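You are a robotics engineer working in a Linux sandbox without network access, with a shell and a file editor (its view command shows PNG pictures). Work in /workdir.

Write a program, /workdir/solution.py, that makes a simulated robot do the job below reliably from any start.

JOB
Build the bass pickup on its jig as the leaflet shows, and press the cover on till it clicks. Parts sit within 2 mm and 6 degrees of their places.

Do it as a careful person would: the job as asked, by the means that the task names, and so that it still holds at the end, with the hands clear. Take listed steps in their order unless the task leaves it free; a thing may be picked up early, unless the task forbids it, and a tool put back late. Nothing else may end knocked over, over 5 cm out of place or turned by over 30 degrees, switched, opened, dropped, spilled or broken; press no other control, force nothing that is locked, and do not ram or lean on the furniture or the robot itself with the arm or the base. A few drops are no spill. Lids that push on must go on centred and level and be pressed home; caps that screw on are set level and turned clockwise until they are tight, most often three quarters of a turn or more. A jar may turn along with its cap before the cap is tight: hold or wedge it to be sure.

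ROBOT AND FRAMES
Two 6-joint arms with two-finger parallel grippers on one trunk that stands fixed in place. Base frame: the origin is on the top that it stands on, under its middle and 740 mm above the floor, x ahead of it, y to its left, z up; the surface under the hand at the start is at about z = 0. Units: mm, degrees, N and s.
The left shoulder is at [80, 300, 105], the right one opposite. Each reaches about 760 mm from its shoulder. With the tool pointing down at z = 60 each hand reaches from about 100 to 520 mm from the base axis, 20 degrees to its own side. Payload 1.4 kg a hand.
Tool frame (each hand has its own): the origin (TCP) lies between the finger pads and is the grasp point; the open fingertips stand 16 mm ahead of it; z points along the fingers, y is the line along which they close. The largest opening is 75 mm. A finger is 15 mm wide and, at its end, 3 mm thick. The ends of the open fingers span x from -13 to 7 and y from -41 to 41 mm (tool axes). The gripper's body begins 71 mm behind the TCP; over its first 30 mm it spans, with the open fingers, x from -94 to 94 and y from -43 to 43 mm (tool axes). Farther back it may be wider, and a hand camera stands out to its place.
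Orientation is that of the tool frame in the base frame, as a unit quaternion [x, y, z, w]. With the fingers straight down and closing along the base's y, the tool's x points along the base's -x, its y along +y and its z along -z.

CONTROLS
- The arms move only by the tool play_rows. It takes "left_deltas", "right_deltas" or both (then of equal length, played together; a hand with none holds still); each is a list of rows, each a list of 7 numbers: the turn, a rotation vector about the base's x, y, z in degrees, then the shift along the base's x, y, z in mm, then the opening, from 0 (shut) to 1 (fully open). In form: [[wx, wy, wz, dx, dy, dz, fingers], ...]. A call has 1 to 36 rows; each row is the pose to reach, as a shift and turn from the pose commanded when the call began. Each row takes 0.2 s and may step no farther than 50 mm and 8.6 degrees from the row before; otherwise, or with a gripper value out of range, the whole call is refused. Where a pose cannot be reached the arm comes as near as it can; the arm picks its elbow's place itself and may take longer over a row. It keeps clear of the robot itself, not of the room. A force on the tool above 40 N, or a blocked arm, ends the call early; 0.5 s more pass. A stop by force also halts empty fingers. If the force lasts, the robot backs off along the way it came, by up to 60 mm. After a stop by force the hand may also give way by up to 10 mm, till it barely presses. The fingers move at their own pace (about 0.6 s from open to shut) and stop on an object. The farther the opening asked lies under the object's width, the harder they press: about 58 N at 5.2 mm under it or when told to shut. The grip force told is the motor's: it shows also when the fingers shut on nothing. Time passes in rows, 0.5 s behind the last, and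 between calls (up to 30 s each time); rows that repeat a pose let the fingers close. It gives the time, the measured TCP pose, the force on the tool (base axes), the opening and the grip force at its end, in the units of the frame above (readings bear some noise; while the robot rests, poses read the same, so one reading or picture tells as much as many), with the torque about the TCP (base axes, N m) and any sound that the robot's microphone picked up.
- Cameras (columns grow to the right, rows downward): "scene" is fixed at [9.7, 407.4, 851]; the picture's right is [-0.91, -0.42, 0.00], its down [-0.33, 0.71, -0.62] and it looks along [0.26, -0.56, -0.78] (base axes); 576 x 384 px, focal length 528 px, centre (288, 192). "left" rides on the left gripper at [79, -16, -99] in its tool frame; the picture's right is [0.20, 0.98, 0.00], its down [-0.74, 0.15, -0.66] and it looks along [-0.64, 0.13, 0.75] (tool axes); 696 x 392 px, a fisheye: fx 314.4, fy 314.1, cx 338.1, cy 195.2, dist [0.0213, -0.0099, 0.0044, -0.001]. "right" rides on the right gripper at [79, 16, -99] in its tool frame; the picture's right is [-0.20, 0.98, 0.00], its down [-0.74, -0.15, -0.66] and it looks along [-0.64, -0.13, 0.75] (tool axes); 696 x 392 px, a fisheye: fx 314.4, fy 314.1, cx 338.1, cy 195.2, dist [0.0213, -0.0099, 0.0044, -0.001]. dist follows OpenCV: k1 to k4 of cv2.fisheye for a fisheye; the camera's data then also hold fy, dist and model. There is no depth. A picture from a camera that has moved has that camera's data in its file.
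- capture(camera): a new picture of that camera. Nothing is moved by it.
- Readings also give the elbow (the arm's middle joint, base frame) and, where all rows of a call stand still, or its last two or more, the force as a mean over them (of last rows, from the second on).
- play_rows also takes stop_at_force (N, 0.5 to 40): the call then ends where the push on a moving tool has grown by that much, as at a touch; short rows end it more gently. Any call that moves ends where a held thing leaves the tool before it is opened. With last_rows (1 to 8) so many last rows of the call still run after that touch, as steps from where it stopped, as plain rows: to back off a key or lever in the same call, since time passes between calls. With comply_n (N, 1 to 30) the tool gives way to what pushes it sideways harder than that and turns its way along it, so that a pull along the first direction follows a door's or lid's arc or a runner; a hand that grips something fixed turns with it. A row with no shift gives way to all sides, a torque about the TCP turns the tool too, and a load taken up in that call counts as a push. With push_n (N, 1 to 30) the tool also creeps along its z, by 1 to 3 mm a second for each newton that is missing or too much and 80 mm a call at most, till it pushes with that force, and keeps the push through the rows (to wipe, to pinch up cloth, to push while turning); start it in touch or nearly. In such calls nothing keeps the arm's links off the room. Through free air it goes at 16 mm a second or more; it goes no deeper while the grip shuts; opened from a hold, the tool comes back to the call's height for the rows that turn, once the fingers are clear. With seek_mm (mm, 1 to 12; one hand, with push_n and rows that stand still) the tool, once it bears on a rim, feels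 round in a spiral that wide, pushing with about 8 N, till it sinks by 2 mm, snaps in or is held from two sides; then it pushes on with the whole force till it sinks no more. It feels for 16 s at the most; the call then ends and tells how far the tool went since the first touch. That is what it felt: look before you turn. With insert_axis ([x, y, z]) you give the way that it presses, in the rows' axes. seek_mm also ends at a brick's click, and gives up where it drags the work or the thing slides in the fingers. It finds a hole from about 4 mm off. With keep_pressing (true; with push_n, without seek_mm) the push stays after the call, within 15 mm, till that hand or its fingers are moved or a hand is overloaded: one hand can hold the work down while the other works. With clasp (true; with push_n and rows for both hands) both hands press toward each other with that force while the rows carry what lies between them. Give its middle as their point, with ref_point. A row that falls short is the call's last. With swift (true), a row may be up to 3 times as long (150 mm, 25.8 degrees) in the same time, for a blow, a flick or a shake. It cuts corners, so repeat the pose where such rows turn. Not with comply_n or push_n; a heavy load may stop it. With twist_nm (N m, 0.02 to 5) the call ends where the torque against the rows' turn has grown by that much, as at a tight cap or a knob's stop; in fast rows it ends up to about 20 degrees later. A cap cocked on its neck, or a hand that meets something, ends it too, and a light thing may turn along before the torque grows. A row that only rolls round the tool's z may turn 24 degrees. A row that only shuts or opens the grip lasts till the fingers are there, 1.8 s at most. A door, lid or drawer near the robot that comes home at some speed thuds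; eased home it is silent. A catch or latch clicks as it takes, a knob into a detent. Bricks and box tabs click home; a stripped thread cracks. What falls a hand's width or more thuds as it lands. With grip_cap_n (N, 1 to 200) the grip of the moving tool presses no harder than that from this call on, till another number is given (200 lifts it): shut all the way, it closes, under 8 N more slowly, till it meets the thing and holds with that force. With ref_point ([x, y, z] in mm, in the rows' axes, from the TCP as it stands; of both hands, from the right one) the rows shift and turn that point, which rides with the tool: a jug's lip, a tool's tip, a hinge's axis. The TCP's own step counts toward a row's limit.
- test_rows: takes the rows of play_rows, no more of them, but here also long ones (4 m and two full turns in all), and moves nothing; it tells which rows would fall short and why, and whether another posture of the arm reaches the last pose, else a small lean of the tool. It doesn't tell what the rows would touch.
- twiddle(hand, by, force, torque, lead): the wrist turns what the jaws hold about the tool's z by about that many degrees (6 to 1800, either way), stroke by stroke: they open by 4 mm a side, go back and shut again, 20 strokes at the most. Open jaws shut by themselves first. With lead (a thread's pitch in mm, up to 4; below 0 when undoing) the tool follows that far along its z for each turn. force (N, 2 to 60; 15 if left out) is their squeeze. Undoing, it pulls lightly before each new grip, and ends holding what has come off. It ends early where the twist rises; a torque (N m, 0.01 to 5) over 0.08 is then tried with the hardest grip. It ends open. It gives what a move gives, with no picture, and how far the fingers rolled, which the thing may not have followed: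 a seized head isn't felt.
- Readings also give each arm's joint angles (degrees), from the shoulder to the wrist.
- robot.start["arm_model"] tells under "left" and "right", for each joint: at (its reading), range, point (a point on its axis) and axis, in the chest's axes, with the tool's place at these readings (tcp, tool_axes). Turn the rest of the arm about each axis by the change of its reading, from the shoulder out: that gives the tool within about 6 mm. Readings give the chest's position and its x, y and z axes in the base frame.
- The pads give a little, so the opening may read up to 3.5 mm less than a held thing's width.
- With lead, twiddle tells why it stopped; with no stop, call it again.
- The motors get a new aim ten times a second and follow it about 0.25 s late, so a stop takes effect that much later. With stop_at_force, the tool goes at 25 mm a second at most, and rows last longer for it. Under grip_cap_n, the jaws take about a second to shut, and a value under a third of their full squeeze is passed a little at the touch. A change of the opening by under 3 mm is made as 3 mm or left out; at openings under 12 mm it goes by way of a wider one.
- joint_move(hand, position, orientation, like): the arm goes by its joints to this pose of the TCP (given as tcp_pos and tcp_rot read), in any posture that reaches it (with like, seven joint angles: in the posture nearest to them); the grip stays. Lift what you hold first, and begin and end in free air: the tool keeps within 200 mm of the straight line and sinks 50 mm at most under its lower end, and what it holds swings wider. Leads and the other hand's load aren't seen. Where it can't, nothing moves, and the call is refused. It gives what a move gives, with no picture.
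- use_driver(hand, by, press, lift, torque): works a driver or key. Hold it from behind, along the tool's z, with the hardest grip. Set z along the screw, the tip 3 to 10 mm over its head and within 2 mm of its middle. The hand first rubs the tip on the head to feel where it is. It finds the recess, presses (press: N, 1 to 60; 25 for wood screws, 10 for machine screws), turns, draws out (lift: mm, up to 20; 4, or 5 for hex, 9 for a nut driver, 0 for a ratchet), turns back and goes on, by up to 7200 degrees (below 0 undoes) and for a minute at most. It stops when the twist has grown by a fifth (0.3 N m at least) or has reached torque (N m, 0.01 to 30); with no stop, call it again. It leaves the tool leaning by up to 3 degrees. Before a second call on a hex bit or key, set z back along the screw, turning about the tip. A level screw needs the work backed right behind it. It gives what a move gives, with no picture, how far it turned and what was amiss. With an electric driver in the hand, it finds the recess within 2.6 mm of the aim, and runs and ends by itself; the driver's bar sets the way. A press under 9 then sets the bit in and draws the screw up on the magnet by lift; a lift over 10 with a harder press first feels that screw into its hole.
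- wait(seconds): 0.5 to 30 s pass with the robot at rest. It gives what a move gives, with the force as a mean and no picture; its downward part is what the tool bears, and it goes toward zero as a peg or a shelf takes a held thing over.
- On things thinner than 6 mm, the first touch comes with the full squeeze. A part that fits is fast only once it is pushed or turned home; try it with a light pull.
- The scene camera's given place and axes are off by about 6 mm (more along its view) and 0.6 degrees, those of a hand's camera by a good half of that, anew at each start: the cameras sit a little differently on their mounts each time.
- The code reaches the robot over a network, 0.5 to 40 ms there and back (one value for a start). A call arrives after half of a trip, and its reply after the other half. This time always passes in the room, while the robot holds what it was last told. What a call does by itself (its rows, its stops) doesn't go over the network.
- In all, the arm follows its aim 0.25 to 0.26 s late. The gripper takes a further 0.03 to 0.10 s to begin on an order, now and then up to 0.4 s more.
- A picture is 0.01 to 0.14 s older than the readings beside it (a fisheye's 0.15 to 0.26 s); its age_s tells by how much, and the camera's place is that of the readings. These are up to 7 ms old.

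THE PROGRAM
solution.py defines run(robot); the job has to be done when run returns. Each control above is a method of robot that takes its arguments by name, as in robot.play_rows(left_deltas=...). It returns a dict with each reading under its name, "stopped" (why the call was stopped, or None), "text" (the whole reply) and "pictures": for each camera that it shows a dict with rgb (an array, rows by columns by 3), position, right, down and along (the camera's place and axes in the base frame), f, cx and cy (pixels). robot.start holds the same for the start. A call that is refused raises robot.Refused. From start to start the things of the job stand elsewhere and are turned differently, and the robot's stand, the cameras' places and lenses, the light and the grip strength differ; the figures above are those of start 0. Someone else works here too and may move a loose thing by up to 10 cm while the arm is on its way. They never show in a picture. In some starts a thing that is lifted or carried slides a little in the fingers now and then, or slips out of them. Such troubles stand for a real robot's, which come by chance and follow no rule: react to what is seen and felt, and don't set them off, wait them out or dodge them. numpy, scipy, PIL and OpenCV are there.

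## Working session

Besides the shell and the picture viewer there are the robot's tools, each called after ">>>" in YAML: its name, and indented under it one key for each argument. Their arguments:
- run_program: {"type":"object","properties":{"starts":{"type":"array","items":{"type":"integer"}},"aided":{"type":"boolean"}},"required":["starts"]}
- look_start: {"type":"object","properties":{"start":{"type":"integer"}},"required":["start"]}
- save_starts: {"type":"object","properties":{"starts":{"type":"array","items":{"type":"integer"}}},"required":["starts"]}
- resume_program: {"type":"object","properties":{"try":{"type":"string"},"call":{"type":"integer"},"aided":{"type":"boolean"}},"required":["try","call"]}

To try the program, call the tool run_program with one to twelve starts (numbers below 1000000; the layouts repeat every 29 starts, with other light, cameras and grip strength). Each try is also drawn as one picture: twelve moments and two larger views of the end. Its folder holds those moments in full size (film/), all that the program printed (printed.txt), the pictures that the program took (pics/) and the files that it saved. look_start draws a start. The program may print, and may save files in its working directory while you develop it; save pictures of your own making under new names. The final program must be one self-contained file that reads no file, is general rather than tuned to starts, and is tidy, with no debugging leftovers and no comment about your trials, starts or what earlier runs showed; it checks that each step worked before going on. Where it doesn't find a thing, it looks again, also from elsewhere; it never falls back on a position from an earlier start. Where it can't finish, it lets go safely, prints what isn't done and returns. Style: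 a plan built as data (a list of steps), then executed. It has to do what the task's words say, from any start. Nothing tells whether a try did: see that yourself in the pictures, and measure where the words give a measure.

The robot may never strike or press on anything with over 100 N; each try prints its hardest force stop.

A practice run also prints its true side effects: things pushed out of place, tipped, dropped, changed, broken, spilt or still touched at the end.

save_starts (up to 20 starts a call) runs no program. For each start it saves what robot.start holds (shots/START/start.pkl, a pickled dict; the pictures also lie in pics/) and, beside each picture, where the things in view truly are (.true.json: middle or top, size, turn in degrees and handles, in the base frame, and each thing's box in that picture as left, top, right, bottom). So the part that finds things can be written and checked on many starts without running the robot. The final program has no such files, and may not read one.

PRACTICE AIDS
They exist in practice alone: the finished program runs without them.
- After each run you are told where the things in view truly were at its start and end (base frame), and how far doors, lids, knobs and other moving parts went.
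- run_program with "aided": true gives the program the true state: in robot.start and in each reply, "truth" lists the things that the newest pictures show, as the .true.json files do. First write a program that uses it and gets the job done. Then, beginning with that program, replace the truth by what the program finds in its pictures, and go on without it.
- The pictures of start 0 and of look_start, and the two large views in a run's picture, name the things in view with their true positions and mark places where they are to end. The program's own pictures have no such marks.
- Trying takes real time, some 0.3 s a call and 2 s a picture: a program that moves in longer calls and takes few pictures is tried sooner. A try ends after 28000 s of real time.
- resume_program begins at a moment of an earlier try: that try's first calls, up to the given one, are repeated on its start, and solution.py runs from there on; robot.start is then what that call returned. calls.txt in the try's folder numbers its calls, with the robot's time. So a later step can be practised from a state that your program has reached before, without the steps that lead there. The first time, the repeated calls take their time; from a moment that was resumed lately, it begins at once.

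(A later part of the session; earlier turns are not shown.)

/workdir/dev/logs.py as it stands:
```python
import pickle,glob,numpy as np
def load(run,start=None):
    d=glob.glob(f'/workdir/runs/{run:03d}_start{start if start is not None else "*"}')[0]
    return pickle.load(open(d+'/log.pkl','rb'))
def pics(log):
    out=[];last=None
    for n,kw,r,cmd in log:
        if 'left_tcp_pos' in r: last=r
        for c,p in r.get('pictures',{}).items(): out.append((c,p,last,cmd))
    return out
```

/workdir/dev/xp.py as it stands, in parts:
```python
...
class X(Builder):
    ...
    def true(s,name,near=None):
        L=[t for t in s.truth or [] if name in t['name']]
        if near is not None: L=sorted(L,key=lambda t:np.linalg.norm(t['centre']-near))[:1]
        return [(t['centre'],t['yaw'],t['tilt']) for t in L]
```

```bash
cd /workdir; cat src/50_bench.py
```

```text
# ---------------------------------------------------------------- the things on the bench

@dataclass
class Kind:
    name: str
    shape: Shape
    colours: tuple
    fixed: bool = False
    tip: float = 0      # the height of the fingertips over its foot when it is held
    entry: float = 0    # the height over its seat at which it first meets the work
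    force: float = 30   # of the grip, in N


JIG = Kind("jig", jig_shape(), (PINE,), fixed=True)
STAND = Kind("stand", stand_shape(), (WALNUT,), fixed=True)
RACK = Kind("rack", rack_shape(), (WALNUT,), fixed=True)
PLATE = Kind("base plate", plate_shape(), (BRASS,), tip=0, entry=8, force=45)
COVER = Kind("cover", cover_shape(), (BLACK,), tip=8, entry=23, force=25)
COIL = Kind("coil", coil_shape(), (CREAM,), tip=2.5, entry=10, force=25)
BAR = Kind("bar", bar_shape(), (SLATE,), tip=1.5, entry=4.5)
POLE = Kind("pole piece", pole_shape(), (STEEL, CREAM, SLATE), tip=14, entry=19.5)
KINDS = [JIG, STAND, RACK, PLATE, COVER, COIL, BAR, POLE]
TRUNK = [prism(104, 104, 52, 0, 60), prism(80, 80, 40, 0, 500)]
FIT_ERROR = spread(.08, .06)


class Thing:
    """Its pose T is in the base frame, or in the tool frame of the arm that holds it."""

    def __init__(self, kind, T):
        self.kind, self.shape, self.T = kind, kind.shape, T
        self.holder, self.built, self.fit = None, False, None
        self.hits = self.misses = 0

    def shift(self, correction):
        self.T = self.T @ step_of(correction)

    @property
    def middle(self):
        return apply(self.T, UP * self.shape.size[2] / 2)


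class Bench:
    """Keeps track of the things, from the pictures that it is given."""

    def __init__(self, known):
        self.known, self.things = known, []

    def all(self, kind):
        return [t for t in self.things if t.kind is kind]

    def forget(self, thing):
        self.known.leave(thing)
        self.things.remove(thing)

    def clearance(self, tool, width, without=()):
        """The room round a hand with its fingers this far open. Room below the fingertips counts 3 mm more."""
        tool = raised(tool, 3)
        points, solids = apply(tool, hand_points(width)), moved(hand_solids(width) + [CAMERA_SOLID], tool)
        room = min(points[:, 2].min() + 1, gap(points, TRUNK))
        for thing in self.things:
            near = np.linalg.norm(thing.middle[:2] - tool[:2, 3]) < 130 + thing.shape.size[0] / 2
            if near and not thing.holder and thing not in without:
                room = min(room, gap(points, moved(thing.shape.solids, thing.T)),
                           gap(apply(thing.T, thing.shape.edges[:, :3]), solids))
        return room

    def floor(self, point, without=None):
        """The height of the fixed or built things at a place."""
        heights = np.arange(60, 0, -.1)
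        column = np.c_[np.tile(point[:2], (len(heights), 1)), heights]
        inside = np.zeros(len(heights), bool)
        for thing in self.things:
            if (thing.kind.fixed or thing.built) and thing is not without:
                for s in moved(thing.shape.solids, thing.T):
                    inside |= (column @ s[:, :3].T <= s[:, 3]).all(1)
        return heights[inside].max(initial=0)

    def relative(self, thing, arm):
        """The thing's pose in the arm's camera, and its twist as a linear function of the filter's errors."""
        C = inv(arm.mount if thing.holder else arm.camera) @ thing.T
        camera = arm.mount_errors() + (0 if thing.holder else adjoint(inv(arm.mount)) @ arm.tool_errors())
        return C, self.known.select(thing.slot) - adjoint(inv(C)) @ camera

    def attach(self, thing, arm):
        """The fingers have shut on the thing, which centres it between the pads and turns it square to them."""
        thing.T, thing.holder = inv(arm.tool) @ thing.T, arm
        into = adjoint(inv(thing.T))
        self.known.change(thing.slot, self.known.select(thing.slot) - into @ arm.tool_errors(),
                          into @ spread((6, .5, 6), (.25, 4, .25)) @ into.T)
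        for _ in range(2):
            across, middle = thing.T[1, :3], UP * thing.shape.size[2] / 2
            axes = np.eye(3)[[2] if thing.kind is POLE else [0, 2]]
            rows = np.vstack([np.r_[np.cross(middle, across), across], np.c_[np.cross(axes, across), 0 * axes]])
            self.known.measure(rows @ self.known.select(thing.slot), -np.r_[thing.middle[1], axes @ across],
                               np.diag([.5] + [1 * DEG] * len(axes)) ** 2)

    def detach(self, thing, noise):
        arm = thing.holder
        self.known.change(thing.slot, self.known.select(thing.slot) + adjoint(inv(thing.T)) @ arm.tool_errors(), noise)
        thing.T, thing.holder = arm.tool @ thing.T, None

    def tie(self, thing, base, place, noise):
        """The thing sits at a place on another."""
        self.known.change(thing.slot, adjoint(inv(place)) @ self.known.select(base.slot), noise)
        thing.T = base.T @ place

    def blockers(self, arm, C, shape, but=None):
        """The solids that may hide a shape at C, in the camera's frame."""
        from_tool, from_base = inv(arm.mount), inv(arm.camera)
        solids = moved(hand_solids(arm.width + 1), from_tool)
        for other in self.things:
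            if other is not but and other.holder in (None, arm):
                D = (from_tool if other.holder else from_base) @ other.T
                span = sum(np.linalg.norm(s.size * (.5, .5, 1)) / np.linalg.norm(P[:3, 3])
                           for s, P in ((shape, C), (other.shape, D)))
                if np.linalg.norm(unit(C[:3, 3]) - unit(D[:3, 3])) < 1.2 * span:
                    solids += moved(other.shape.solids, D)
        return solids

    def calibrate(self, arm, view):
        """Finds where the camera sits on the hand from the outline of the open fingers."""
        C = inv(arm.mount)
        G = -adjoint(inv(C)) @ arm.mount_errors()
        cov = self.known.of(G) + spread(.2, .15)
        fit = Fit(view, fingers_shape(arm.width), C).run(cov)
        if fit.share > .6:
            self.known.learn(G, cov, twist_of(inv(C) @ fit.C), fit.information)
        return fit.share > .6

    def convincing(self, kind, fit):
        return fit.share > .6 and len(fit.points) >= 14 and fit.coloured(kind.colours) >= .5

    def track(self, thing, arm, view, slip=0):
        """Looks for a thing where it is expected. Gives True if it is there, False if not, None if it can't tell."""
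        C, G = self.relative(thing, arm)
        if C[2, 3] < 0 or np.linalg.norm(C[:3, 3]) > 520:
            return None
        cov = self.known.of(G) + FIT_ERROR + slip
        fit = Fit(view, thing.shape, C, self.blockers(arm, C, thing.shape, thing))
        if len(fit.points) < 14 or fit.exposed < .15:
            return None
        sure = np.sqrt(np.trace(cov[3:, 3:])) < thing.shape.size[0] / 2
        if not sure and thing.kind is POLE:
            return None
        thing.fit = fit.run(cov)
        if not self.convincing(thing.kind, fit):
            return False if sure and fit.exposed > .5 and np.linalg.norm(C[:3, 3]) < 380 else None
        self.known.loosen(thing.slot, slip)
        self.known.learn(G, cov, twist_of(inv(C) @ fit.C), fit.information)
        return True

    def review(self, arm, view):
        """Updates all things in the picture, and forgets loose ones that aren't where they were."""
        def order(thing):
            return KINDS.index(thing.kind), np.linalg.norm(thing.middle - arm.tool[:3, 3])
        for thing in sorted((t for t in self.things if not t.holder), key=order):
            thing.seen = self.track(thing, arm, view)
            if thing.seen:
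                thing.hits, thing.misses = thing.hits + 1, 0
            elif thing.seen is False and not thing.built:
                thing.misses += 1
                gone = thing.fit.coloured((MAT,)) > .6
                if thing.misses >= thing.hits or not thing.kind.fixed and (gone or thing.misses > 2):
                    self.forget(thing)

    def patches(self, arm, view, colours):
        """The rays, in the base frame, of each patch of these colours that no known thing accounts for."""
        camera = arm.camera
        count, labels, stats, _ = cv2.connectedComponentsWithStats(np.isin(view.colours, colours).astype(np.uint8))
        taken = [s for t in self.things if not t.holder and set(t.kind.colours) & set(colours)
                 for s in moved(t.shape.solids[:2], t.T)]
        hand = moved(hand_solids(arm.width), arm.tool)
        hand += [s for t in self.things if t.holder is arm for s in moved(t.shape.solids, arm.tool @ t.T)]
        for label in range(1, count):
            u, v, w, h, area = stats[label]
            if area < 25:
                continue
            uv = np.argwhere(labels[v:v + h, u:u + w] == label)[::1 + area // 500, ::-1] + (u, v)
            rays = view.rays(uv) @ camera[:3, :3].T
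            rays = rays[view.inside(uv) & (rays[:, 2] < -.25)]
            ground = camera[:3, 3] - rays * camera[2, 3] / rays[:, 2:]
            free = ~hidden(ground, camera[:3, 3], hand, 2.5)
            if free.sum() >= 20 and hidden(ground[free], camera[:3, 3], taken, 2).mean() < .6:
                yield rays[free]

    def guesses(self, kind, rays, eye):
        """Poses in which a thing of this kind would make such a patch, each with its doubt in tilt and height."""
        def on_plane(z):
            return (eye + rays * (z - eye[2]) / rays[:, 2:])[:, :2]
        length, width, height = kind.shape.size
        mid = {COIL.name: height, BAR.name: 14, PLATE.name: 6, JIG.name: 7}.get(kind.name, height / 2)
        centre, sides, angle = cv2.minAreaRect(on_plane(mid).astype(np.float32))
        angle += 90 * (sides[1] > sides[0])
        slant = np.linalg.norm(centre - eye[:2]) / eye[2]
        smear = 12 + slant * (20 if kind in (PLATE, STAND) else height)
        if np.linalg.norm(np.r_[centre, 0] - eye) > 480:
            return
        if kind is POLE:
            if 7 < max(sides) < 22 + smear and 4 < min(sides) < 26:
                for z in {self.floor(on_plane(level + mid).mean(0)) for level in (0, 9, 17)}:
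                    yield flat(*on_plane(z + mid).mean(0), z), .05, .1 + .2 * (z > 0)
                middle = np.r_[on_plane(width / 2).mean(0), width / 2]
                angle += 180 * (apply(inv(flat(*middle, angle)), eye)[0] < 0)
                yield flat(*middle, angle) @ pose(rot((0, np.pi / 2, 0))) @ flat(z=-mid), .05, .1
        elif .75 * length < max(sides) < 1.1 * length + smear and .6 * width < min(sides) < 1.1 * width + smear:
            if kind is PLATE:
                yield flat(*centre, 4, angle), 7, 6
            elif kind is BAR:
                yield flat(*centre, 9, angle), 1.5, 6
            else:
                z = 0 if kind.fixed else max(self.floor(p) for p in cv2.boxPoints((centre, (length, width), angle)))
                for turn in (0, 90, 180, 270) if kind is STAND else (0,):
                    yield flat(*centre, z / 2, angle + turn), *((6, 6) if z else (.05, .1))

    def attempt(self, kind, T, lean, rise, arm, view):
        """Fits a guess. Gives the fit and the guess's covariance."""
        level = adjoint(inv(T) @ pose(p=T[:3, 3]))
        prior = level @ spread((lean, lean, 30), (40, 40, rise)) @ level.T
        C = inv(arm.camera) @ T
        G = adjoint(inv(C)) @ (arm.mount_errors() + adjoint(inv(arm.mount)) @ arm.tool_errors())
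        ray, off = unit(inv(C)[:3, 3]), 1.5 + kind.shape.size[0] / 35
        patch = block_diag(np.outer(T[2, :3], T[2, :3]) / ((25 if kind is POLE else 4) * DEG) ** 2,
                           (np.eye(3) - np.outer(ray, ray)) / off ** 2)
        cov = self.known.of(G) + prior + FIT_ERROR
        fit = Fit(view, kind.shape, C, self.blockers(arm, C, kind.shape))
        fit.search(np.linalg.inv(np.linalg.inv(cov) + patch))
        fit.refine(C, cov, (4, 3, 2, 1.5, 1.5))
        return fit, T, prior

    def discover(self, arm, view, kinds):
        """Adds the things of these kinds that the picture shows and that aren't known yet."""
        for kind in kinds:
            if kind.fixed and self.all(kind):
                continue
            for rays in list(self.patches(arm, view, kind.colours)):
                tries = [self.attempt(kind, *guess, arm, view) for guess in self.guesses(kind, rays, arm.camera[:3, 3])]
                tries = [t for t in tries if self.convincing(kind, t[0]) and t[0].share > .7 and t[0].exposed > .45]
                if tries:
                    self.admit(kind, *max(tries, key=lambda t: t[0].share), arm)

    def admit(self, kind, fit, guess, prior, arm):
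        thing = Thing(kind, guess)
        middle = apply(arm.camera @ fit.C, UP * kind.shape.size[2] / 2)
        for other in self.things:
            if not other.holder and gap(middle[None], moved(other.shape.solids[:1], other.T)) < 4 * (kind is POLE):
                return
        self.known.join(thing, prior)
        self.things.append(thing)
        C, G = self.relative(thing, arm)
        self.known.learn(G, self.known.of(G) + FIT_ERROR, twist_of(inv(C) @ fit.C), fit.information)
        thing.hits, thing.seen, thing.fit = 1, True, fit
```

```bash
cd /workdir; cat src/60_hand.py src/70_builder.py
```

```text
# ---------------------------------------------------------------- moving an arm

OPEN = 75.
TIP = 16 * UP    # of the fingers, in the tool frame


def between(A, B, share):
    return pose(A[:3, :3] @ rot(share * rotvec(inv(A) @ B)), A[:3, 3] + share * (B[:3, 3] - A[:3, 3]))


def turned(T, turn, about):
    """T turned by a rotation vector of the base frame about a point."""
    return pose(rot(turn), about) @ pose(p=-np.asarray(about)) @ T


class Hand(ArmModel):
    """Moves an arm to true poses. Its aim is the pose last commanded, which the soft joints only come near."""

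    def __init__(self, robot, side, known, hands):
        super().__init__(robot.start, side, known)
        self.robot, self.hands = robot, hands
        self.aim, self.opening, self.calibrations = self.read, OPEN, 0

    def play(self, aims, **options):
        """Plays a row for each aim. Gives False if the robot stopped early."""
        while aims:
            turns = [rotvec(T @ inv(self.aim)) / DEG for T in aims[:36]]
            rows = [np.r_[turn, T[:3, 3] - self.aim[:3, 3], self.opening / OPEN].tolist()
                    for turn, T in zip(itertools.takewhile(lambda t: np.linalg.norm(t) < 150, turns), aims)]
            self.reply = self.robot.play_rows(**{self.side + "_deltas": rows}, **options)
            for hand in self.hands:
                hand.note(self.reply)
            self.aim, aims = aims[len(rows) - 1], aims[len(rows):]
            if self.reply["stopped"] or "push_n" in options:
                self.aim = self.read
                return not self.reply["stopped"]
        return True

    def follow(self, aims, pace=30, **options):
        """Goes through the aims in straight lines, at most pace mm a row."""
        rows = [self.aim]
        for T in aims:
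            start, twist = rows[-1], twist_of(inv(rows[-1]) @ T)
            n = int(max(np.linalg.norm(twist[3:]) / pace, np.linalg.norm(twist[:3]) / DEG / 8)) + 1
            rows += [between(start, T, (i + 1) / n) for i in range(n)]
        return self.play(rows[1:] + rows[-1:], **options)

    def go(self, *poses, **options):
        return self.follow([self.reading_for(T)[0] for T in poses], **options)

    def grip(self, opening, **options):
        self.opening = opening
        self.play([self.aim] * 3, **options)

    def nudge(self, goal, gain=1.):
        """The aim, shifted and turned by what the reading lacks to the goal."""
        return pose(rot(gain * rotvec(goal @ inv(self.read))) @ self.aim[:3, :3],
                    self.aim[:3, 3] + gain * (goal - self.read)[:3, 3])

    def miss(self, T, span=50):
        """How far the fingertips, or points within span of them, are from where they would be at T."""
        error = twist_of(pose(p=-TIP) @ inv(T) @ self.tool @ pose(p=TIP))
        return np.linalg.norm(error * (span, span, span, 1, 1, 1))

    def settle(self, T, tolerance=1., tries=6):
        for _ in range(tries):
            if self.miss(T) < tolerance:
                return True
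            self.follow([self.nudge(self.reading_for(T, self.q)[0], .8)])
        return self.miss(T) < tolerance

    def reaches(self, T):
        return self.reading_for(T)[2] > 1.5

    def within_reach(self, T):
        """T, with the fingers leaning outward as far as the wrist needs to get there."""
        axis = rot(UP * self.chain.bearing(T[:3, 3]) * DEG) @ (0, -1, 0)
        leaning = (turned(T, axis * lean * DEG, apply(T, TIP)) for lean in range(0, 45, 4))
        return next((L for L in leaning if self.reaches(L)), T)

    def route(self, A, B):
        """Poses on a line from A to B that bends round the arm's foot, with the wrist turning the way it can."""
        def wrist(T):
            return rotvec(flat(yaw=-self.chain.bearing(T[:3, 3])) @ T @ DOWN)
        foot = self.chain.foot[:2]
        radii = [np.linalg.norm(T[:2, 3] - foot) for T in (A, B)]
        bearings = [self.chain.bearing(T[:3, 3]) for T in (A, B)]
        n = int(max(np.linalg.norm((B - A)[:3, 3]) / 28, abs(bearings[1] - bearings[0]) / 7)) + 2
        poses = []
        for share in np.arange(1, n) / n:
            p = A[:3, 3] + share * (B - A)[:3, 3]
            p[:2] = foot + unit(p[:2] - foot) * max(np.linalg.norm(p[:2] - foot), min(*radii, 200))
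            R = rot(UP * self.chain.bearing(p) * DEG) @ rot(wrist(A) + share * (wrist(B) - wrist(A))) @ DOWN[:3, :3]
            poses.append(self.within_reach(pose(R, p)))
        return poses + [B]

    def travel(self, T, height):
        """Up to the height, if the tool is lower, across and down to T."""
        A, B = (self.within_reach(raised(P, max(height - P[2, 3], 0))) for P in (self.tool, T))
        return self.go(A, *self.route(A, B), T, pace=32)


# ---------------------------------------------------------------- doing the job

class Seat:
    """Where a part is to go: a place on a base thing, or on the mat if there is no base."""

    def __init__(self, kind, base, place):
        self.kind, self.base, self.place = kind, base, place
        self.entry = kind.entry if base else 0

    def at(self, height=0., turn=0.):
        return (self.base.T if self.base else np.eye(4)) @ self.place @ flat(z=height, yaw=turn)


@dataclass
class Grasp:
    hand: Hand
    grip: np.ndarray    # the tool's pose in the thing's frame
    opening: float


def pinch(x, tip, yaw, pitch, roll=0):
    """The tool's pose with the lowest corner of the fingertips at this height. Below zero they pitch off the camera."""
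    lean = rot((roll * DEG, 0, 0)) @ rot((0, pitch * DEG, 0))
    return flat(x, 0, tip + 7 * abs(np.sin(pitch * DEG)), yaw) @ pose(lean) @ DOWN @ pose(p=-TIP)


class Builder:
    def __init__(self, robot):
        self.robot, self.known, self.hands = robot, Filter(), []
        self.bench = Bench(self.known)
        for side in ("left", "right"):
            self.hands.append(Hand(robot, side, self.known, self.hands))

    # ---- looking

    def look(self, hand, kinds=()):
        view = View(self.robot.capture(camera=hand.side)["pictures"][hand.side])
        hand.mounts.append(inv(hand.read) @ view.given)
        if hand.calibrations < 2 and hand.width > OPEN - 5:
            hand.calibrations += self.bench.calibrate(hand, view)
        for thing in self.bench.things:
            if thing.holder is hand:
                into = adjoint(inv(thing.T))
                thing.seen = self.bench.track(thing, hand, view, into @ spread((.1, .3, .1), (.15, .05, .15)) @ into.T)
        self.bench.review(hand, view)
        self.bench.discover(hand, view, kinds)
        return view

    # ---- choosing grasps

    def grips(self, thing, hand):
        """Tool poses in the thing's frame that could hold it, each with a cost."""
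        outward = hand.chain.bearing(thing.middle) - heading(thing.T)
        reach = np.linalg.norm(thing.middle - hand.chain.foot) / 40
        if thing.kind is POLE:
            for turn, pitch in itertools.product(range(-100, 101, 20), (0, -10, -20, -30, -40, 15)):
                yield reach + abs(turn) / 15 + abs(pitch), pinch(0, POLE.tip, outward + turn, pitch)
            return
        rolls = (0, -7, 7, -12, 12) if thing.kind in (COVER, COIL) else (0,)
        for yaw, pitch, x, roll in itertools.product((0, 180), (0, -10, -20, -30, 12), (0, -12, 12, -24, 24), rolls):
            turn = abs((yaw - outward + 180) % 360 - 180)
            tip = thing.kind.tip + thing.shape.size[1] / 2 * abs(np.sin(roll * DEG))
            if turn < 125:
                yield reach + turn / 15 + abs(pitch) + abs(x) + 3 * abs(roll), pinch(x, tip, yaw, pitch, roll)

    def turn_for(self, hand, held, seat):
        """How to turn a part that lies at the pose held in the tool frame, so that the hand can set it on the seat."""
        def tool(turn, height):
            return seat.at(height, turn) @ inv(held)

        def twist(turn):
            return abs((heading(tool(turn, 0) @ DOWN) - hand.chain.bearing(seat.at()[:3, 3]) + 180) % 360 - 180)
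        for turn in sorted(range(0, 360, 30 if seat.kind is POLE else 180), key=twist):
            if twist(turn) < 125 and hand.reaches(tool(turn, seat.entry + 6)) and hand.reaches(tool(turn, 0)):
                return turn
        return None

    def plan_grasp(self, thing, seat):
        options = sorted(((cost, i, grip) for i, hand in enumerate(self.hands) for cost, grip in self.grips(thing, hand)
                          if np.linalg.norm(thing.middle - hand.chain.foot) < 620), key=lambda o: o[0])
        width, best, most = thing.shape.size[1], None, 1
        for _, i, grip in options:
            hand, tool = self.hands[i], thing.T @ grip
            room, opening = max((min(self.bench.clearance(tool, w, [thing]), 3), w) for w in (width + 13, width + 7))
            if room > most and hand.reaches(raised(tool, 10)) and self.turn_for(hand, inv(grip), seat) is not None:
                best, most = Grasp(hand, grip, opening), room
                if room == 3:
                    break
        return best

    # ---- moving parts

    def cruise(self, hand):
        """The height of the tool at which it and its load pass over everything."""
        tallest = max((apply(t.T, t.shape.edges[:, :3])[:, 2].max() for t in self.bench.things if not t.holder),
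                      default=45)
        below = max([t.T[2, 3] for t in self.bench.things if t.holder is hand] + [TIP[2]])
        return max(tallest, 30) + 22 + below

    def take(self, thing, grasp):
        hand = grasp.hand

        def tool(height=0.):
            return raised(thing.T @ grasp.grip, height)
        hand.opening = grasp.opening + 15 if grasp.opening < 50 else OPEN
        hand.travel(hand.within_reach(tool(max(25, self.cruise(hand) - tool()[2, 3]))), self.cruise(hand))
        self.look(hand)
        hand.opening = grasp.opening
        above = thing.shape.size[2] - thing.kind.tip + 5
        hand.go(hand.within_reach(tool(above)))
        hand.settle(hand.within_reach(tool(above)), 1.5)
        hand.follow([hand.nudge(hand.reading_for(tool(1))[0])], pace=8)
        hand.settle(tool(), .8, 4)
        if thing.kind is PLATE:
            hand.follow([raised(hand.aim, -3)])
        self.look(hand)
        hand.grip(0, grip_cap_n=thing.kind.force)
        self.bench.attach(thing, hand)
        hand.go(hand.within_reach(tool_now := raised(hand.tool, 20)), pace=8)
        self.look(hand)
```

```bash
cd /workdir; cat solution.py dev/xp.py dev/viz.py dev/sh.py dev/sub.py tmp/t.py tmp/off.py
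```

```text
import sys; sys.path.insert(0,'/workdir/dev')
from xp import *
def run(robot):
  x=X(robot); B=x.bench; L,R=x.hands
  try:
    def view(h,r,az): return h.within_reach(flat(*h.chain.foot[:2],0,az)@flat(r,0,125)@DOWN)
    def park(h): h.opening=OPEN; h.travel(view(h,170,0),110)
    for h,s in ((R,1),(L,-1)):
        x.look(h,KINDS)
        for r,az in ((260,-10),(350,15),(350,40),(300,65),(180,50),(220,20)):
            h.travel(view(h,r,s*az),110); x.look(h,KINDS)
        park(h)
    for t in list(B.things):
        if t.hits<2 or tilt(t.T)>45: B.forget(t)
    print(describe(B)); jig=B.all(JIG)[0]
    def do(kind,base,place,offs,bottom=0):
        seat=Seat(kind,base,place); t0=time.time()
        thing,g=next((t,g) for t in sorted(B.all(kind),key=lambda t:-t.middle[1]) if not t.built and (g:=x.plan_grasp(t,seat)))
        h=g.hand
        for o in x.hands:
            if o is not h and np.linalg.norm(o.tool[:2,3]-o.chain.foot[:2])>200: park(o)
        x.take(thing,g); print('==',kind.name,h.side,'w',h.width,thing.seen,round(thing.fit.share,2),err(inv(g.grip),thing.T))
        turn=x.turn_for(h,thing.T,seat)
        goal=lambda z,dx=0,dy=0: seat.at(0,turn)@flat(dx,dy,z)@inv(thing.T)
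        now=lambda: err(seat.at(0,turn),h.tool@thing.T)
        e=kind.entry; h.travel(h.within_reach(goal(e+10)),x.cruise(h)); x.look(h); h.go(goal(e+4),pace=6); h.settle(goal(e+3)); x.look(h); x.save(f'c{x.n}')
        for dx,dy in offs:
            h.go(goal(e+3,dx,dy),pace=4); h.settle(goal(e+1.5,dx,dy),.6); x.look(h); h.settle(goal(e+1,dx,dy),.45,10)
            out=[now()[:3]]; s=f'{thing.fit.share:.2f}'
            for i in range(14):
                h.follow([raised(h.aim,-2.5 if now()[2]>e-4 or now()[2]<bottom+5 else -4)],pace=1.3); out.append(now()[:3])
                if (h.read-h.aim)[2,3]>9 or bottom and now()[2]<bottom: break
            print('OFF',dx,dy,s,' '.join('%.1f,%.1f,%.1f '%tuple(o) for o in out[:5]+out[5:][-2:]),h.force[2])
        x.look(h); h.follow([raised(h.aim,4)]); h.grip(thing.shape.size[1]+6); B.detach(thing,spread(.5,(.4,.4,1+bottom))); thing.built=True
        h.go(h.within_reach(raised(h.tool,25)),pace=8); x.look(h)
        print('placed',thing.seen,round(thing.fit.share,2),err(seat.at(0,turn),thing.T),x.true(kind.name[-4:],seat.at()[:3,3]))
        return thing
    plate=do(PLATE,jig,flat(z=19.6),[(0,0)])
    do(BAR,plate,flat(z=2.5),[(1.2,0),(0,1.2),(0,0)])
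    c1=do(COIL,plate,flat(0,15,9.2),[(1.2,0),(0,1.2),(0,0)])
    c2=do(COIL,plate,flat(0,-15,9.2),[(0,0)])
    do(POLE,c1,flat(9.5,0,-6.7),[(0,0),(.7,0),(-.7,0),(0,.7),(0,-.7),(1.4,0),(0,1.4),(0,0)],7)
    do(POLE,c2,flat(9.5,0,-6.7),[(0,0)],7)
    do(POLE,c2,flat(-28.5,0,-6.7),[(0,0)],7)
    x.extra.update(plate=plate,c1=c1,c2=c2); x.save('end')
    do(COVER,plate,flat(z=2.5),[(1.2,0),(0,1.2),(0,0)])
    x.save('cover')
  finally: x.dump()
# experiment helpers
import sys,pickle,os,time
from viz import *
class Rec:
    def __init__(s,r): s.r=r; s.start=r.start; s.Refused=r.Refused; s.log=[]; s.last={}
    def __getattr__(s,n):
        def f(**kw):
            r=s.last=getattr(s.r,n)(**kw); s.log.append((n,kw,{k:v for k,v in r.items() if k!='pictures'})); return r
        return f
def err(A,B):
    t=twist_of(inv(A)@B); return np.r_[t[3:],t[:3]/DEG]
class X(Builder):
    def __init__(s,robot,load=None):
        robot=Rec(robot)
        if load:
            s.__dict__.update(pickle.load(open(load,'rb'))); s.robot=robot
            for t in s.bench.things: t.kind=next(k for k in KINDS if k.name==t.kind.name); t.shape=t.kind.shape
            for h in s.hands: h.robot=s.robot
        else: super().__init__(robot); s.extra={}; s.base=0
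        s.shots=[]
    def save(s,name):
        for h in s.hands: h.robot=None
        for t in s.bench.things: t.fit=None
        d={k:v for k,v in s.__dict__.items() if k not in('robot','shots')}; d['base']=s.n
        pickle.dump(d,open(name+'.pkl','wb')); print('SAVED',name,'at call',s.n)
        for h in s.hands: h.robot=s.robot
    @property
    def n(s): return s.base+len(s.robot.log)
    def look(s,h,kinds=()):
        v=super().look(h,kinds); r=s.robot.last; s.truth=r.get('truth'); p=r['pictures'][h.side]
        fits=[t for t in s.bench.things if t.fit is not None and t.fit.view is v]
        cv2.imwrite(f'v{s.n:03d}.png',draw(p['rgb'],[t.fit for t in fits],2,text=f'{s.n}')[...,::-1])
        s.shots.append(dict(n=s.n,pic=p,side=h.side,width=h.width,camera=h.camera,mount=h.mount,truth=s.truth,things=[(id(t),t.kind.name,t.T.copy(),t.holder is h,t.built,t in fits and bool(t.seen)) for t in s.bench.things if t.holder in(None,h)]))
        return v
    def dump(s): pickle.dump(s.shots,open('shots.pkl','wb')); pickle.dump(s.robot.log,open('log.pkl','wb'))
    def true(s,name,near=None):
        L=[t for t in s.truth or [] if name in t['name']]
        if near is not None: L=sorted(L,key=lambda t:np.linalg.norm(t['centre']-near))[:1]
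        return [(t['centre'],t['yaw'],t['tilt']) for t in L]
from lib import *
np.set_printoptions(precision=2,suppress=True,linewidth=170)
def draw(rgb,fits,scale=2,box=None,text=''):
    im=cv2.resize(np.ascontiguousarray(rgb).astype(np.uint8),None,fx=scale,fy=scale,interpolation=cv2.INTER_CUBIC)
    for f in fits:
        if f is None or not len(f.points): continue
        uv=f.view.pixels(apply(f.C,f.points)); good=getattr(f,'good',np.zeros(len(uv),bool))
        for p,g in zip(uv,good): cv2.circle(im,tuple(int(x) for x in ((p+.5)*scale-.5)*8),8,(0,255,255) if g else (255,0,0),-1,cv2.LINE_AA,3)
    im=im[::-1,::-1]
    if box is not None:
        x,y,w,h=[int(b*scale) for b in box]; im=im[y:y+h,x:x+w]
    im=im.copy(); cv2.putText(im,text,(5,15),0,.5,(255,255,0),1); return im
def sheet(ims,cols,path='/workdir/tmp/a.png'):
    ims=list(ims)
    while len(ims)%cols: ims.append(ims[0]*0)
    cv2.imwrite(path,np.vstack([np.hstack(ims[i:i+cols]) for i in range(0,len(ims),cols)])[...,::-1])
PAL=np.array([(40,110,60),(230,180,110),(130,60,20),(255,230,0),(255,255,220),(0,0,0),(70,90,200),(170,170,170),(255,0,255)],np.uint8)
def describe(b):
    return '; '.join(f"{t.kind.name[:5]} {t.middle[0]:.0f},{t.middle[1]:.0f},{t.middle[2]:.1f} y{heading(t.T):.0f} t{tilt(t.T):.0f} h{t.hits}" for t in sorted(b.things,key=lambda t:KINDS.index(t.kind)))
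import sys,cv2,glob,numpy as np
# sh.py run[_start] cols scale box|- n n n   (drawn views v###.png, box in units of the 696x392 picture)
run=sys.argv[1].split('_'); d=glob.glob(f'/workdir/runs/{int(run[0]):03d}_start{run[1] if len(run)>1 else "*"}')[0]
cols,sc=int(sys.argv[2]),float(sys.argv[3]); box=None if sys.argv[4]=='-' else list(map(int,sys.argv[4].split(',')))
ims=[]
for n in sys.argv[5:]:
    if n[0]=='r': im=cv2.imread(glob.glob(f'{d}/pics/{int(n[1:]):03d}_*.png')[0]); im=cv2.resize(im[::-1,::-1] if im.shape[1]==696 else im,(1392,784),interpolation=cv2.INTER_CUBIC)
    else: im=cv2.imread(f'{d}/v{int(n):03d}.png')
    if box: x,y,w,h=[2*b for b in box]; im=im[y:y+h,x:x+w]
    im=cv2.resize(im,None,fx=sc/2,fy=sc/2,interpolation=cv2.INTER_AREA if sc<2 else cv2.INTER_CUBIC); cv2.putText(im,n,(im.shape[1]-45,15),0,.5,(0,255,255),1); ims.append(im)
while len(ims)%cols: ims.append(ims[0]*0)
cv2.imwrite('/workdir/tmp/a.png',np.vstack([np.hstack(ims[i:i+cols]) for i in range(0,len(ims),cols)]))
def sub(p,a,b):
    p=p if '/' in p else __import__('glob').glob('/workdir/src/'+p+'*.py')[0]
    s=open(p).read(); assert s.count(a)==1,(p,s.count(a),a); open(p,'w').write(s.replace(a,b))
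import json,glob
def truth(s):
    out={}
    for c in ['scene','left','right']:
        for t in json.load(open(f'shots/{s}/pics/000_{c}.true.json'))['things']:
            out[(t['name'],tuple(t['centre']))]=t
    return list(out.values())
if __name__=='__main__':
  names=set()
  for s in range(0,32):
    T=truth(s)
    print('---',s)
    for n in ['brass base plate','alnico bar','wound coil','pickup cover']:
        print('  ',n,' | '.join(f"{[int(x) for x in t['centre']]} y{t['yaw']:.0f} t{t['tilt']} {t['foot_top_z']}" for t in T if t['name']==n))
    print('   poles',' '.join(f"{[int(x) for x in t['centre']]}"+(f"t{t['tilt']}" if t['tilt'] else '') for t in T if t['name']=='pole piece'))
    names|={t['name'] for t in T}
  print(names)
import sys,time,pickle; sys.path[:0]=['/workdir/dev']
from viz import *; from logs import *
st=int(sys.argv[1]); log=load(6,st); start=pickle.load(open('shots/3/start.pkl','rb'))
K=Filter(); A={s:ArmModel(start,s,K) for s in('left','right')}; B=Bench(K); n={'left':0,'right':0}; ims=[]; k=0
for name,kw,r,cmd in log:
    if 'left_tcp_pos' in r:
        for a in A.values(): a.note(r)
    for c,p in r.get('pictures',{}).items():
        if c=='scene': continue
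        k+=1
        if k%3!=1 and n[c]>=2: continue
        t0=time.time(); a=A[c]; v=View(p); a.mounts.append(inv(a.read)@v.given)
        if n[c]<2 and a.width>70: n[c]+=B.calibrate(a,v)
        B.review(a,v); t1=time.time(); B.discover(a,v,KINDS)
        fits=[t for t in B.things if t.fit is not None and t.fit.view is v]
        print(k,c[0],f'{t1-t0:.1f} {time.time()-t1:.1f}',len(B.things),' '.join(f"{t.kind.name[:2]}{t.fit.share*100:.0f}{'' if t.seen else '!'}" for t in fits))
        ims.append((draw(p['rgb'],[t.fit for t in fits],1.3,text=str(k)),cv2.resize(PAL[v.colours][::-1,::-1],None,fx=1.3,fy=1.3)))
print(describe(B))
for a in A.values(): print(a.side,a.errors[:3]/DEG,a.errors[3:6],a.errors[6:24]/DEG,a.errors[33:])
sheet([x for i in (2,8,18) for x in ims[i]],2)
```

View /workdir/start0/pics/000_scene.png

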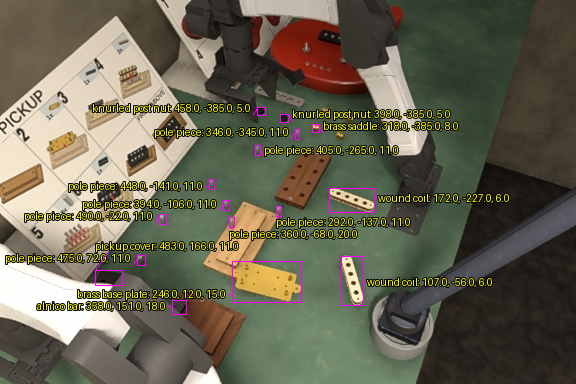

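```bash
cd /workdir; cat runs/011_start32/printed.txt | cut -c1-260 | head -70; ls runs/011_start32 | head -30; cat dev/ba.py | head -80; python3 -c "
import json
d=json.load(open('shots/3/pics/000_scene.true.json'))
for t in d['things']: print(t)
" | cut -c1-260
```

```text
jig 315,65,9.6 y91 t0 h11; stand 293,251,2.6 y1 t0 h7; rack 275,-127,8.1 y91 t0 h7; base  203,36,1.2 y101 t0 h5; cover 446,130,11.0 y71 t0 h9; coil 374,-131,6.0 y115 t0 h7; coil 157,-161,6.0 y56 t0 h3; bar 341,252,18.8 y92 t1 h6; pole  418,-32,11.0 y-5 t0 h6; 
== base plate left w 54.4 True 0.76 [ 0.43 -0.17  0.44 -0.07 -0.02 -0.08]
SAVED c44 at call 44
OFF 0 0 0.71 -0.7,-1.2,11.1  -0.6,-1.2,10.1  -0.6,-1.0,8.7  -0.5,-0.6,7.0  0.0,-0.2,5.3  0.3,-0.5,1.5  0.3,-0.5,1.5  7.6
placed True 0.92 [ 0.   -0.23  1.89 -0.15 -0.1   0.02] [([328.0, 50.0, 29.0], 90.0, 0)]
== bar left w 18.1 False 0.93 [-0.25 -0.    0.68  0.    0.12  0.  ]
SAVED c89 at call 89
OFF 1.2 0 0.97 0.8,-0.8,4.7  0.9,-0.7,4.5  1.3,-0.2,3.4  1.8,0.1,1.8  1.9,0.2,1.8  1.7,0.1,0.3  1.7,-0.1,0.2  6.2
OFF 0 1.2 0.93 0.1,1.3,5.6  1.1,2.2,3.1  1.1,2.2,2.9  1.0,2.1,2.8  1.1,2.0,2.7  1.2,2.0,1.3  1.4,1.7,1.4  7.2
OFF 0 0 1.00 0.3,-0.1,5.3  1.6,1.0,2.7  1.3,0.7,1.6  1.2,0.7,1.3  1.2,0.6,1.5  1.3,0.6,0.3  1.3,0.5,-0.2  5.5
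placed True 0.87 [ 0.94  0.15 -0.8   0.04 -0.78  0.11] [([328.0, 52.0, 27.0], -90.0, 2)]
== coil right w 18.5 False 0.97 [-0.87  0.    2.37 -0.   -0.11  0.  ]
SAVED c178 at call 178
OFF 1.2 0 0.95 0.8,0.6,10.4  1.1,0.4,9.2  0.1,0.4,5.6  -0.0,0.4,2.0  0.3,0.2,1.4  -0.0,0.3,0.1  -0.0,0.0,-0.1  7.1
OFF 0 1.2 0.93 -0.5,1.0,10.7  1.0,0.8,9.0  0.9,0.9,7.0  0.0,1.3,3.6  0.4,1.0,1.4  -0.1,0.7,-0.8  0.0,0.9,-0.8  4.9
OFF 0 0 0.92 1.2,0.1,13.5  0.4,0.9,11.5  -0.3,1.1,8.2  0.0,0.8,6.1  0.0,0.6,3.4  0.4,0.5,-0.4  0.4,0.6,-0.6  3.7
placed False 0.96 [ 0.13 -0.07  0.2  -0.56 -0.58  0.09] [([313.0, 50.0, 35.0], 90.0, 0)]
== coil right w 18.5 True 0.87 [-0.41  0.33  1.04 -0.16 -0.18 -0.04]
SAVED c285 at call 285
OFF 0 0 0.95 1.5,-0.6,11.6  0.1,0.3,8.6  0.0,0.5,6.6  -0.2,0.6,1.9  0.0,0.4,1.3  -0.1,0.5,-0.7  -0.2,0.5,-0.8  3.9
placed False 0.92 [-0.03  0.83 -1.05 -0.34 -0.61 -0.  ] [([342.0, 50.0, 35.0], 90.0, 0)]
== pole piece left w 8.1 True 0.74 [ 0.75 -0.37  0.58 -0.05 -0.21  0.14]
SAVED c338 at call 338
OFF 0 0 0.66 -0.5,-0.1,20.5  -0.7,0.1,19.7  -1.3,0.6,18.0  -1.0,0.6,18.2  -1.0,0.6,18.1  -1.0,0.6,18.0  -1.2,0.7,17.7  3.9
OFF 0.7 0 0.85 0.6,0.3,20.9  1.1,-0.1,19.1  0.8,0.2,17.1  0.9,-0.2,16.4  0.8,0.0,12.6  0.9,0.2,7.5  0.8,0.3,5.3  1.4
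OFF -0.7 0 0.66 1.2,-1.2,22.8  0.5,-0.6,21.9  -0.2,0.1,19.9  -1.1,0.6,18.0  -1.0,0.6,18.1  -1.0,0.6,18.0  -1.1,0.5,17.8  8.4
OFF 0 0.7 0.81 0.2,0.4,20.2  0.2,-0.0,19.5  0.4,-0.5,18.9  0.5,-0.6,16.4  0.5,-0.6,13.4  0.5,-0.5,8.9  0.5,-0.6,6.6  0.1
OFF 0 -0.7 0.81 -0.0,-0.8,20.9  0.6,-1.5,21.0  0.1,-1.0,18.6  0.3,-1.0,16.6  0.3,-0.9,13.3  0.2,-0.5,7.7  0.4,-0.3,5.9  0.3
OFF 1.4 0 0.63 1.3,0.3,20.2  1.4,0.2,19.7  1.7,0.0,18.3  2.2,0.1,16.7  1.7,-0.4,15.2  1.5,-0.1,8.2  1.5,-0.1,6.9  1.1
OFF 0 1.4 0.72 0.3,1.5,20.4  0.2,1.5,19.2  0.9,0.9,17.7  1.3,0.3,14.8  1.2,0.4,11.8  1.5,0.3,8.7  1.4,0.4,6.8  1.8
OFF 0 0 0.61 -0.1,-0.5,20.6  -1.0,0.4,18.2  -0.3,-0.2,17.5  0.1,-0.5,15.5  0.4,-0.6,11.1  0.1,-0.7,9.6  0.2,-0.7,6.7  0.7
placed None 0.61 [ 0.65 -0.23  7.37 -0.08 -0.19  0.07] [([312.0, 60.0, 34.0], 27.0, 0)]
== pole piece right w 8.1 True 0.69 [-0.06 -0.45 -0.2  -0.04  0.42  1.5 ]
SAVED c547 at call 547
OFF 0 0 0.73 0.7,-0.3,19.9  0.8,-0.2,17.9  0.4,-0.2,13.8  0.2,0.2,9.6  0.2,0.3,5.3  0.7
placed None 0.73 [-0.45 -0.11 10.51  0.27 -0.14  0.02] [([343.0, 60.0, 34.0], -97.0, 0)]
Traceback (most recent call last):
  File "solution.py", line 44, in run
    do(POLE,c2,flat(-28.5,0,-6.7),[(0,0)],7)
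    ~~^^^^^^^^^^^^^^^^^^^^^^^^^^^^^^^^^^^^^^
  File "solution.py", line 18, in do
    thing,g=next((t,g) for t in sorted(B.all(kind),key=lambda t:-t.middle[1]) if not t.built and (g:=x.plan_grasp(t,seat)))
            ~~~~^^^^^^^^^^^^^^^^^^^^^^^^^^^^^^^^^^^^^^^^^^^^^^^^^^^^^^^^^^^^^^^^^^^^^^^^^^^^^^^^^^^^^^^^^^^^^^^^^^^^^^^^^^^
StopIteration
c178.pkl
c285.pkl
c338.pkl
c44.pkl
c547.pkl
c89.pkl
calls.txt
film
film.png
log.pkl
pics
printed.txt
shots.pkl
solution.py
v001.png
v003.png
v005.png
v007.png
v009.png
v011.png
v013.png
v015.png
v017.png
v019.png
v021.png
v023.png
v025.png
v027.png
v030.png
v036.png
import sys,itertools
from logs import *; from models import *
np.set_printoptions(precision=2,suppress=True,linewidth=170)
from scipy.spatial.transform import Rotation as Rot
OBJ=[('jig',328,50,0,90),('plate',215,24,0,99),('coil',164,-171,0,55),('coil',382,-147,0,113),('cover',459,111,0,70),('bar',358,235,15,-90),
 ('rack',283,-135,0,90),('stand',310,235,0,0)]+[('pole',x,y,0,0) for x,y in [(428,-49),(469,-196),(230,141),(360,155),(514,-95),(401,22),(107,-17),(440,-109)]]
def views(run,start):
    out=[]
    for c,p,l,cmd in pics(load(run,start)):
        if c=='scene': continue
        v=View(p); prepare(v); v.hand=c; v.q=np.array(l[c+'_joint angles'])[[0,1,3,4,5,6]]
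        v.tool=pose(Rot.from_quat(l[c+'_tcp_rot']).as_matrix(),l[c+'_tcp_pos']); v.width=l[c+'_grip_width']; v.cmd=cmd[c]
        v.block=moved(hand_solids(v.width),inv(v.given)@v.tool); out.append(v)
    return out
def init(v,members):
    C=inv(v.T); tcp=apply(inv(v.given),v.tool[:3,3])
    for sigma,ra,na,rt,nt in ((5,.14,13,0,1),(3,.02,3,8,5),(2,.012,3,3,3),(2,.006,3,2,3)):
        seen=Seen(v,C,members,v.block)
        A=[rot(a) for a in itertools.product(np.linspace(-ra,ra,na),repeat=3)]
        Cs=np.array([pose(R,tcp-R@tcp+t)@C for R in A for t in itertools.product(np.linspace(-rt,rt,nt),repeat=3)])
        sc=scores(v,seen,Cs,sigma,300); C=Cs[np.argmax(sc)]
    return refine(v,C,members,v.block,(5,4,3,2,2),np.zeros((6,6)))

def bundle(V,obj,dim,reaches,fixed=(),fit_dims=True,keep=.55):
    keys=[(n,k) for n in dim for k in dim[n] if (n,k) not in fixed and fit_dims]
    no=len(obj); nx=len(keys)+4*no+2+1
    ref=[list(o) for o in OBJ]
    for reach in reaches:
        shapes={n:make(n,dim[n]) for n in dim}
        pert={}
        for n,k in keys:
            d=dict(dim[n]); d[k]+=.01; pert[n,k]=make(n,d)
        members=[(shapes[o[0]],flat(*o[1:])) for o in obj]
        HH=np.zeros((nx,nx)); bb=np.zeros(nx); store=[]; tot=[]
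        for v in V:
            f=refine(v,inv(v.T),members,v.block,(reach,reach),np.eye(6)*1e-6)
            if f is None: continue
            v.T=inv(f['C']); v.fit=f
            if f['share']<keep: continue
            C=f['C']; seen=f['seen']; uv,n=seen.image(v,C); off,st=measure(v,uv,n,seen.kind,reach)
            w=seen.w*st**2/(st**2+9)/(1+(off/(reach*.3))**2)/.6**2
            Jc=jacobian(v,C,seen.P,n); g=Jc[:,3:]; J=np.zeros((len(uv),nx)); eye=v.T[:3,3]
            for i,o in enumerate(obj):
                m=seen.member==i
                if not m.any(): continue
                T=members[i][1]; c=len(keys)+4*i
                J[m,c:c+3]=g[m]; J[m,c+3]=np.cross(seen.P[m]-T[:3,3],g[m])[:,2]*np.pi/180
                e=apply(inv(T),eye); P0=shapes[o[0]].outline(e)[0][seen.index[m]]
                for j,(nn,k) in enumerate(keys):
                    if nn==o[0]: J[m,j]=np.sum(((pert[nn,k].outline(e)[0][seen.index[m]]-P0)@T[:3,:3].T)*g[m],1)/.01
            J[:,-1]=np.where(seen.kind==LIGHT,1,np.where(seen.kind==DARK,-1,0))*0
            A=np.linalg.inv(Jc.T@(Jc*w[:,None])+1e-6*np.eye(6)); B=Jc.T@(J*w[:,None]); bc=Jc.T@(w*off)
            HH+=J.T@(J*w[:,None])-B.T@A@B; bb+=J.T@(w*off)-B.T@A@bc; store.append((v,A,B,bc)); tot.append(np.median(np.abs(off)))
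        pw=np.full(nx,.05); pb=np.zeros(nx)
        for i,o in enumerate(obj):
            c=len(keys)+4*i
            pw[c+2]=1e6 if o[0]!='bar' else .1
            if o[0]=='pole': pw[c+3]=1e6
            if o[0] not in('jig','rack','stand'):
                pw[c:c+2]=300; pb[c:c+2]=300*(np.array(ref[i][1:3])-o[1:3])
        x=np.linalg.solve(HH+np.diag(pw),bb+pb)
        for j,(n,k) in enumerate(keys): dim[n][k]+=x[j]
        for i,o in enumerate(obj):
            for k in range(4): o[1+k]+=x[len(keys)+4*i+k]
        for v,A,B,bc in store: v.T=inv(inv(v.T)@step_of(A@(bc-B@x)))
        print(reach,len(store),np.mean(tot).round(3),np.abs(x).max().round(2))
def show(obj,dim):
    for n in dim: print(n,' '.join(f'{k}={v:.2f}' for k,v in dim[n].items()))
    for o in obj: print(o[0],np.array(o[1:]),end='; ')
    print()
if __name__=='__main__':
    V=views(6,3); DIM['jig'].update(lx=160,ly=80,sx=71,px=126); DIM['rack'].update(lx=150,ly=64,a=17,b=51,y=18,sx=68); DIM['stand'].update(lx=116,sx=20,bx=-35)
    obj=[list(o) for o in OBJ]
    members=[(make(n,DIM[n]),flat(x,y,z,a)) for n,x,y,z,a in OBJ]
    for v in V:
        f=init(v,members)
        if f: v.T=inv(f['C'])
    bundle(V,obj,DIM,(8,8,6,6,5,4,4,3,3,2,2,2),keep=.4); show(obj,DIM)
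    pickle.dump((obj,DIM,[v.T for v in V]),open('/workdir/tmp/ba3.pkl','wb'))
    print([round(v.fit['share'],2) for v in V])
{'name': 'brass base plate', 'centre': [215.0, 24.0, 9.0], 'size': [128.0, 55.0, 18.0], 'yaw': 99.0, 'tilt': 0, 'foot_top_z': [0.0, 18.0], 'box': [291, 228, 349, 281]}
{'name': 'alnico bar', 'centre': [358.0, 235.0, 18.0], 'size': [70.0, 19.0, 6.0], 'yaw': -90.0, 'tilt': 0, 'foot_top_z': [15.0, 21.0]}
{'name': 'wound coil', 'centre': [164.0, -171.0, 6.0], 'size': [95.0, 19.0, 12.0], 'yaw': 55.0, 'tilt': 0, 'foot_top_z': [0.0, 12.0], 'box': [392, 208, 443, 222]}
{'name': 'wound coil', 'centre': [382.0, -147.0, 6.0], 'size': [95.0, 19.0, 12.0], 'yaw': 113.0, 'tilt': 0, 'foot_top_z': [0.0, 12.0], 'box': [318, 136, 344, 171]}
{'name': 'pole piece', 'centre': [428.0, -49.0, 11.0], 'size': [10.0, 10.0, 22.0], 'yaw': -61.0, 'tilt': 0, 'foot_top_z': [0.0, 22.0], 'box': [278, 156, 282, 166]}
{'name': 'pole piece', 'centre': [469.0, -196.0, 11.0], 'size': [10.0, 10.0, 22.0], 'yaw': -49.0, 'tilt': 0, 'foot_top_z': [0.0, 22.0], 'box': [319, 113, 324, 123]}
{'name': 'pole piece', 'centre': [230.0, 141.0, 11.0], 'size': [10.0, 10.0, 22.0], 'yaw': 121.0, 'tilt': 0, 'foot_top_z': [0.0, 22.0], 'box': [260, 276, 266, 287]}
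{'name': 'pole piece', 'centre': [360.0, 155.0, 11.0], 'size': [10.0, 10.0, 22.0], 'yaw': 42.0, 'tilt': 0, 'foot_top_z': [0.0, 22.0], 'box': [211, 230, 217, 241]}
{'name': 'pole piece', 'centre': [514.0, -95.0, 11.0], 'size': [10.0, 10.0, 22.0], 'yaw': 54.0, 'tilt': 0, 'foot_top_z': [0.0, 22.0], 'box': [270, 122, 275, 132]}
{'name': 'pole piece', 'centre': [401.0, 22.0, 11.0], 'size': [10.0, 10.0, 22.0], 'yaw': -26.0, 'tilt': 0, 'foot_top_z': [0.0, 22.0], 'box': [257, 181, 262, 191]}
{'name': 'pole piece', 'centre': [107.0, -17.0, 11.0], 'size': [10.0, 10.0, 22.0], 'yaw': 74.0, 'tilt': 0, 'foot_top_z': [0.0, 22.0], 'box': [377, 275, 384, 286]}
{'name': 'pole piece', 'centre': [440.0, -109.0, 11.0], 'size': [10.0, 10.0, 22.0], 'yaw': -63.0, 'tilt': 0, 'foot_top_z': [0.0, 22.0], 'box': [297, 139, 301, 149]}
{'name': 'pickup cover', 'centre': [459.0, 111.0, 11.0], 'size': [102.0, 55.0, 22.0], 'yaw': 70.0, 'tilt': 0, 'foot_top_z': [0.0, 22.0], 'box': [181, 171, 234, 208]}
{'name': 'knurled post nut', 'centre': [398.0, -285.0, 5.0], 'size': [18.0, 18.0, 9.0], 'yaw': 90.0, 'tilt': 0, 'foot_top_z': [0.0, 9.0], 'box': [369, 116, 378, 125]}
{'name': 'knurled post nut', 'centre': [458.0, -285.0, 5.0], 'size': [18.0, 18.0, 9.0], 'yaw': 90.0, 'tilt': 0, 'foot_top_z': [0.0, 9.0], 'box': [351, 101, 359, 110]}
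{'name': 'bridge bar', 'centre': [438.0, -345.0, 5.0], 'size': [28.0, 126.0, 10.0], 'yaw': -90.0, 'tilt': 0, 'foot_top_z': [0.0, 10.0], 'box': [358, 82, 404, 117]}
```

```bash
cd /workdir; ls tmp | head -50; ls pics | head; tail -5 runs/011_start32/calls.txt; ls runs/011_start32/film
```

```text
a.png
a.py
b.png
b.py
ba3.pkl
c.png
c.py
cams.pkl
col.py
col2.py
d.py
e.py
m.py
m0.png
m1.png
m2.png
off.py
reach.py
s0.png
t.py
570 604.6 s capture
571 605.8 s play_rows
572 607.5 s play_rows
573 608.8 s play_rows
574 608.9 s capture
00_0s.png
01_24s.png
02_59s.png
03_81s.png
04_116s.png
05_145s.png
06_204s.png
07_254s.png
08_354s.png
09_436s.png
10_565s.png
11_609s.png
```

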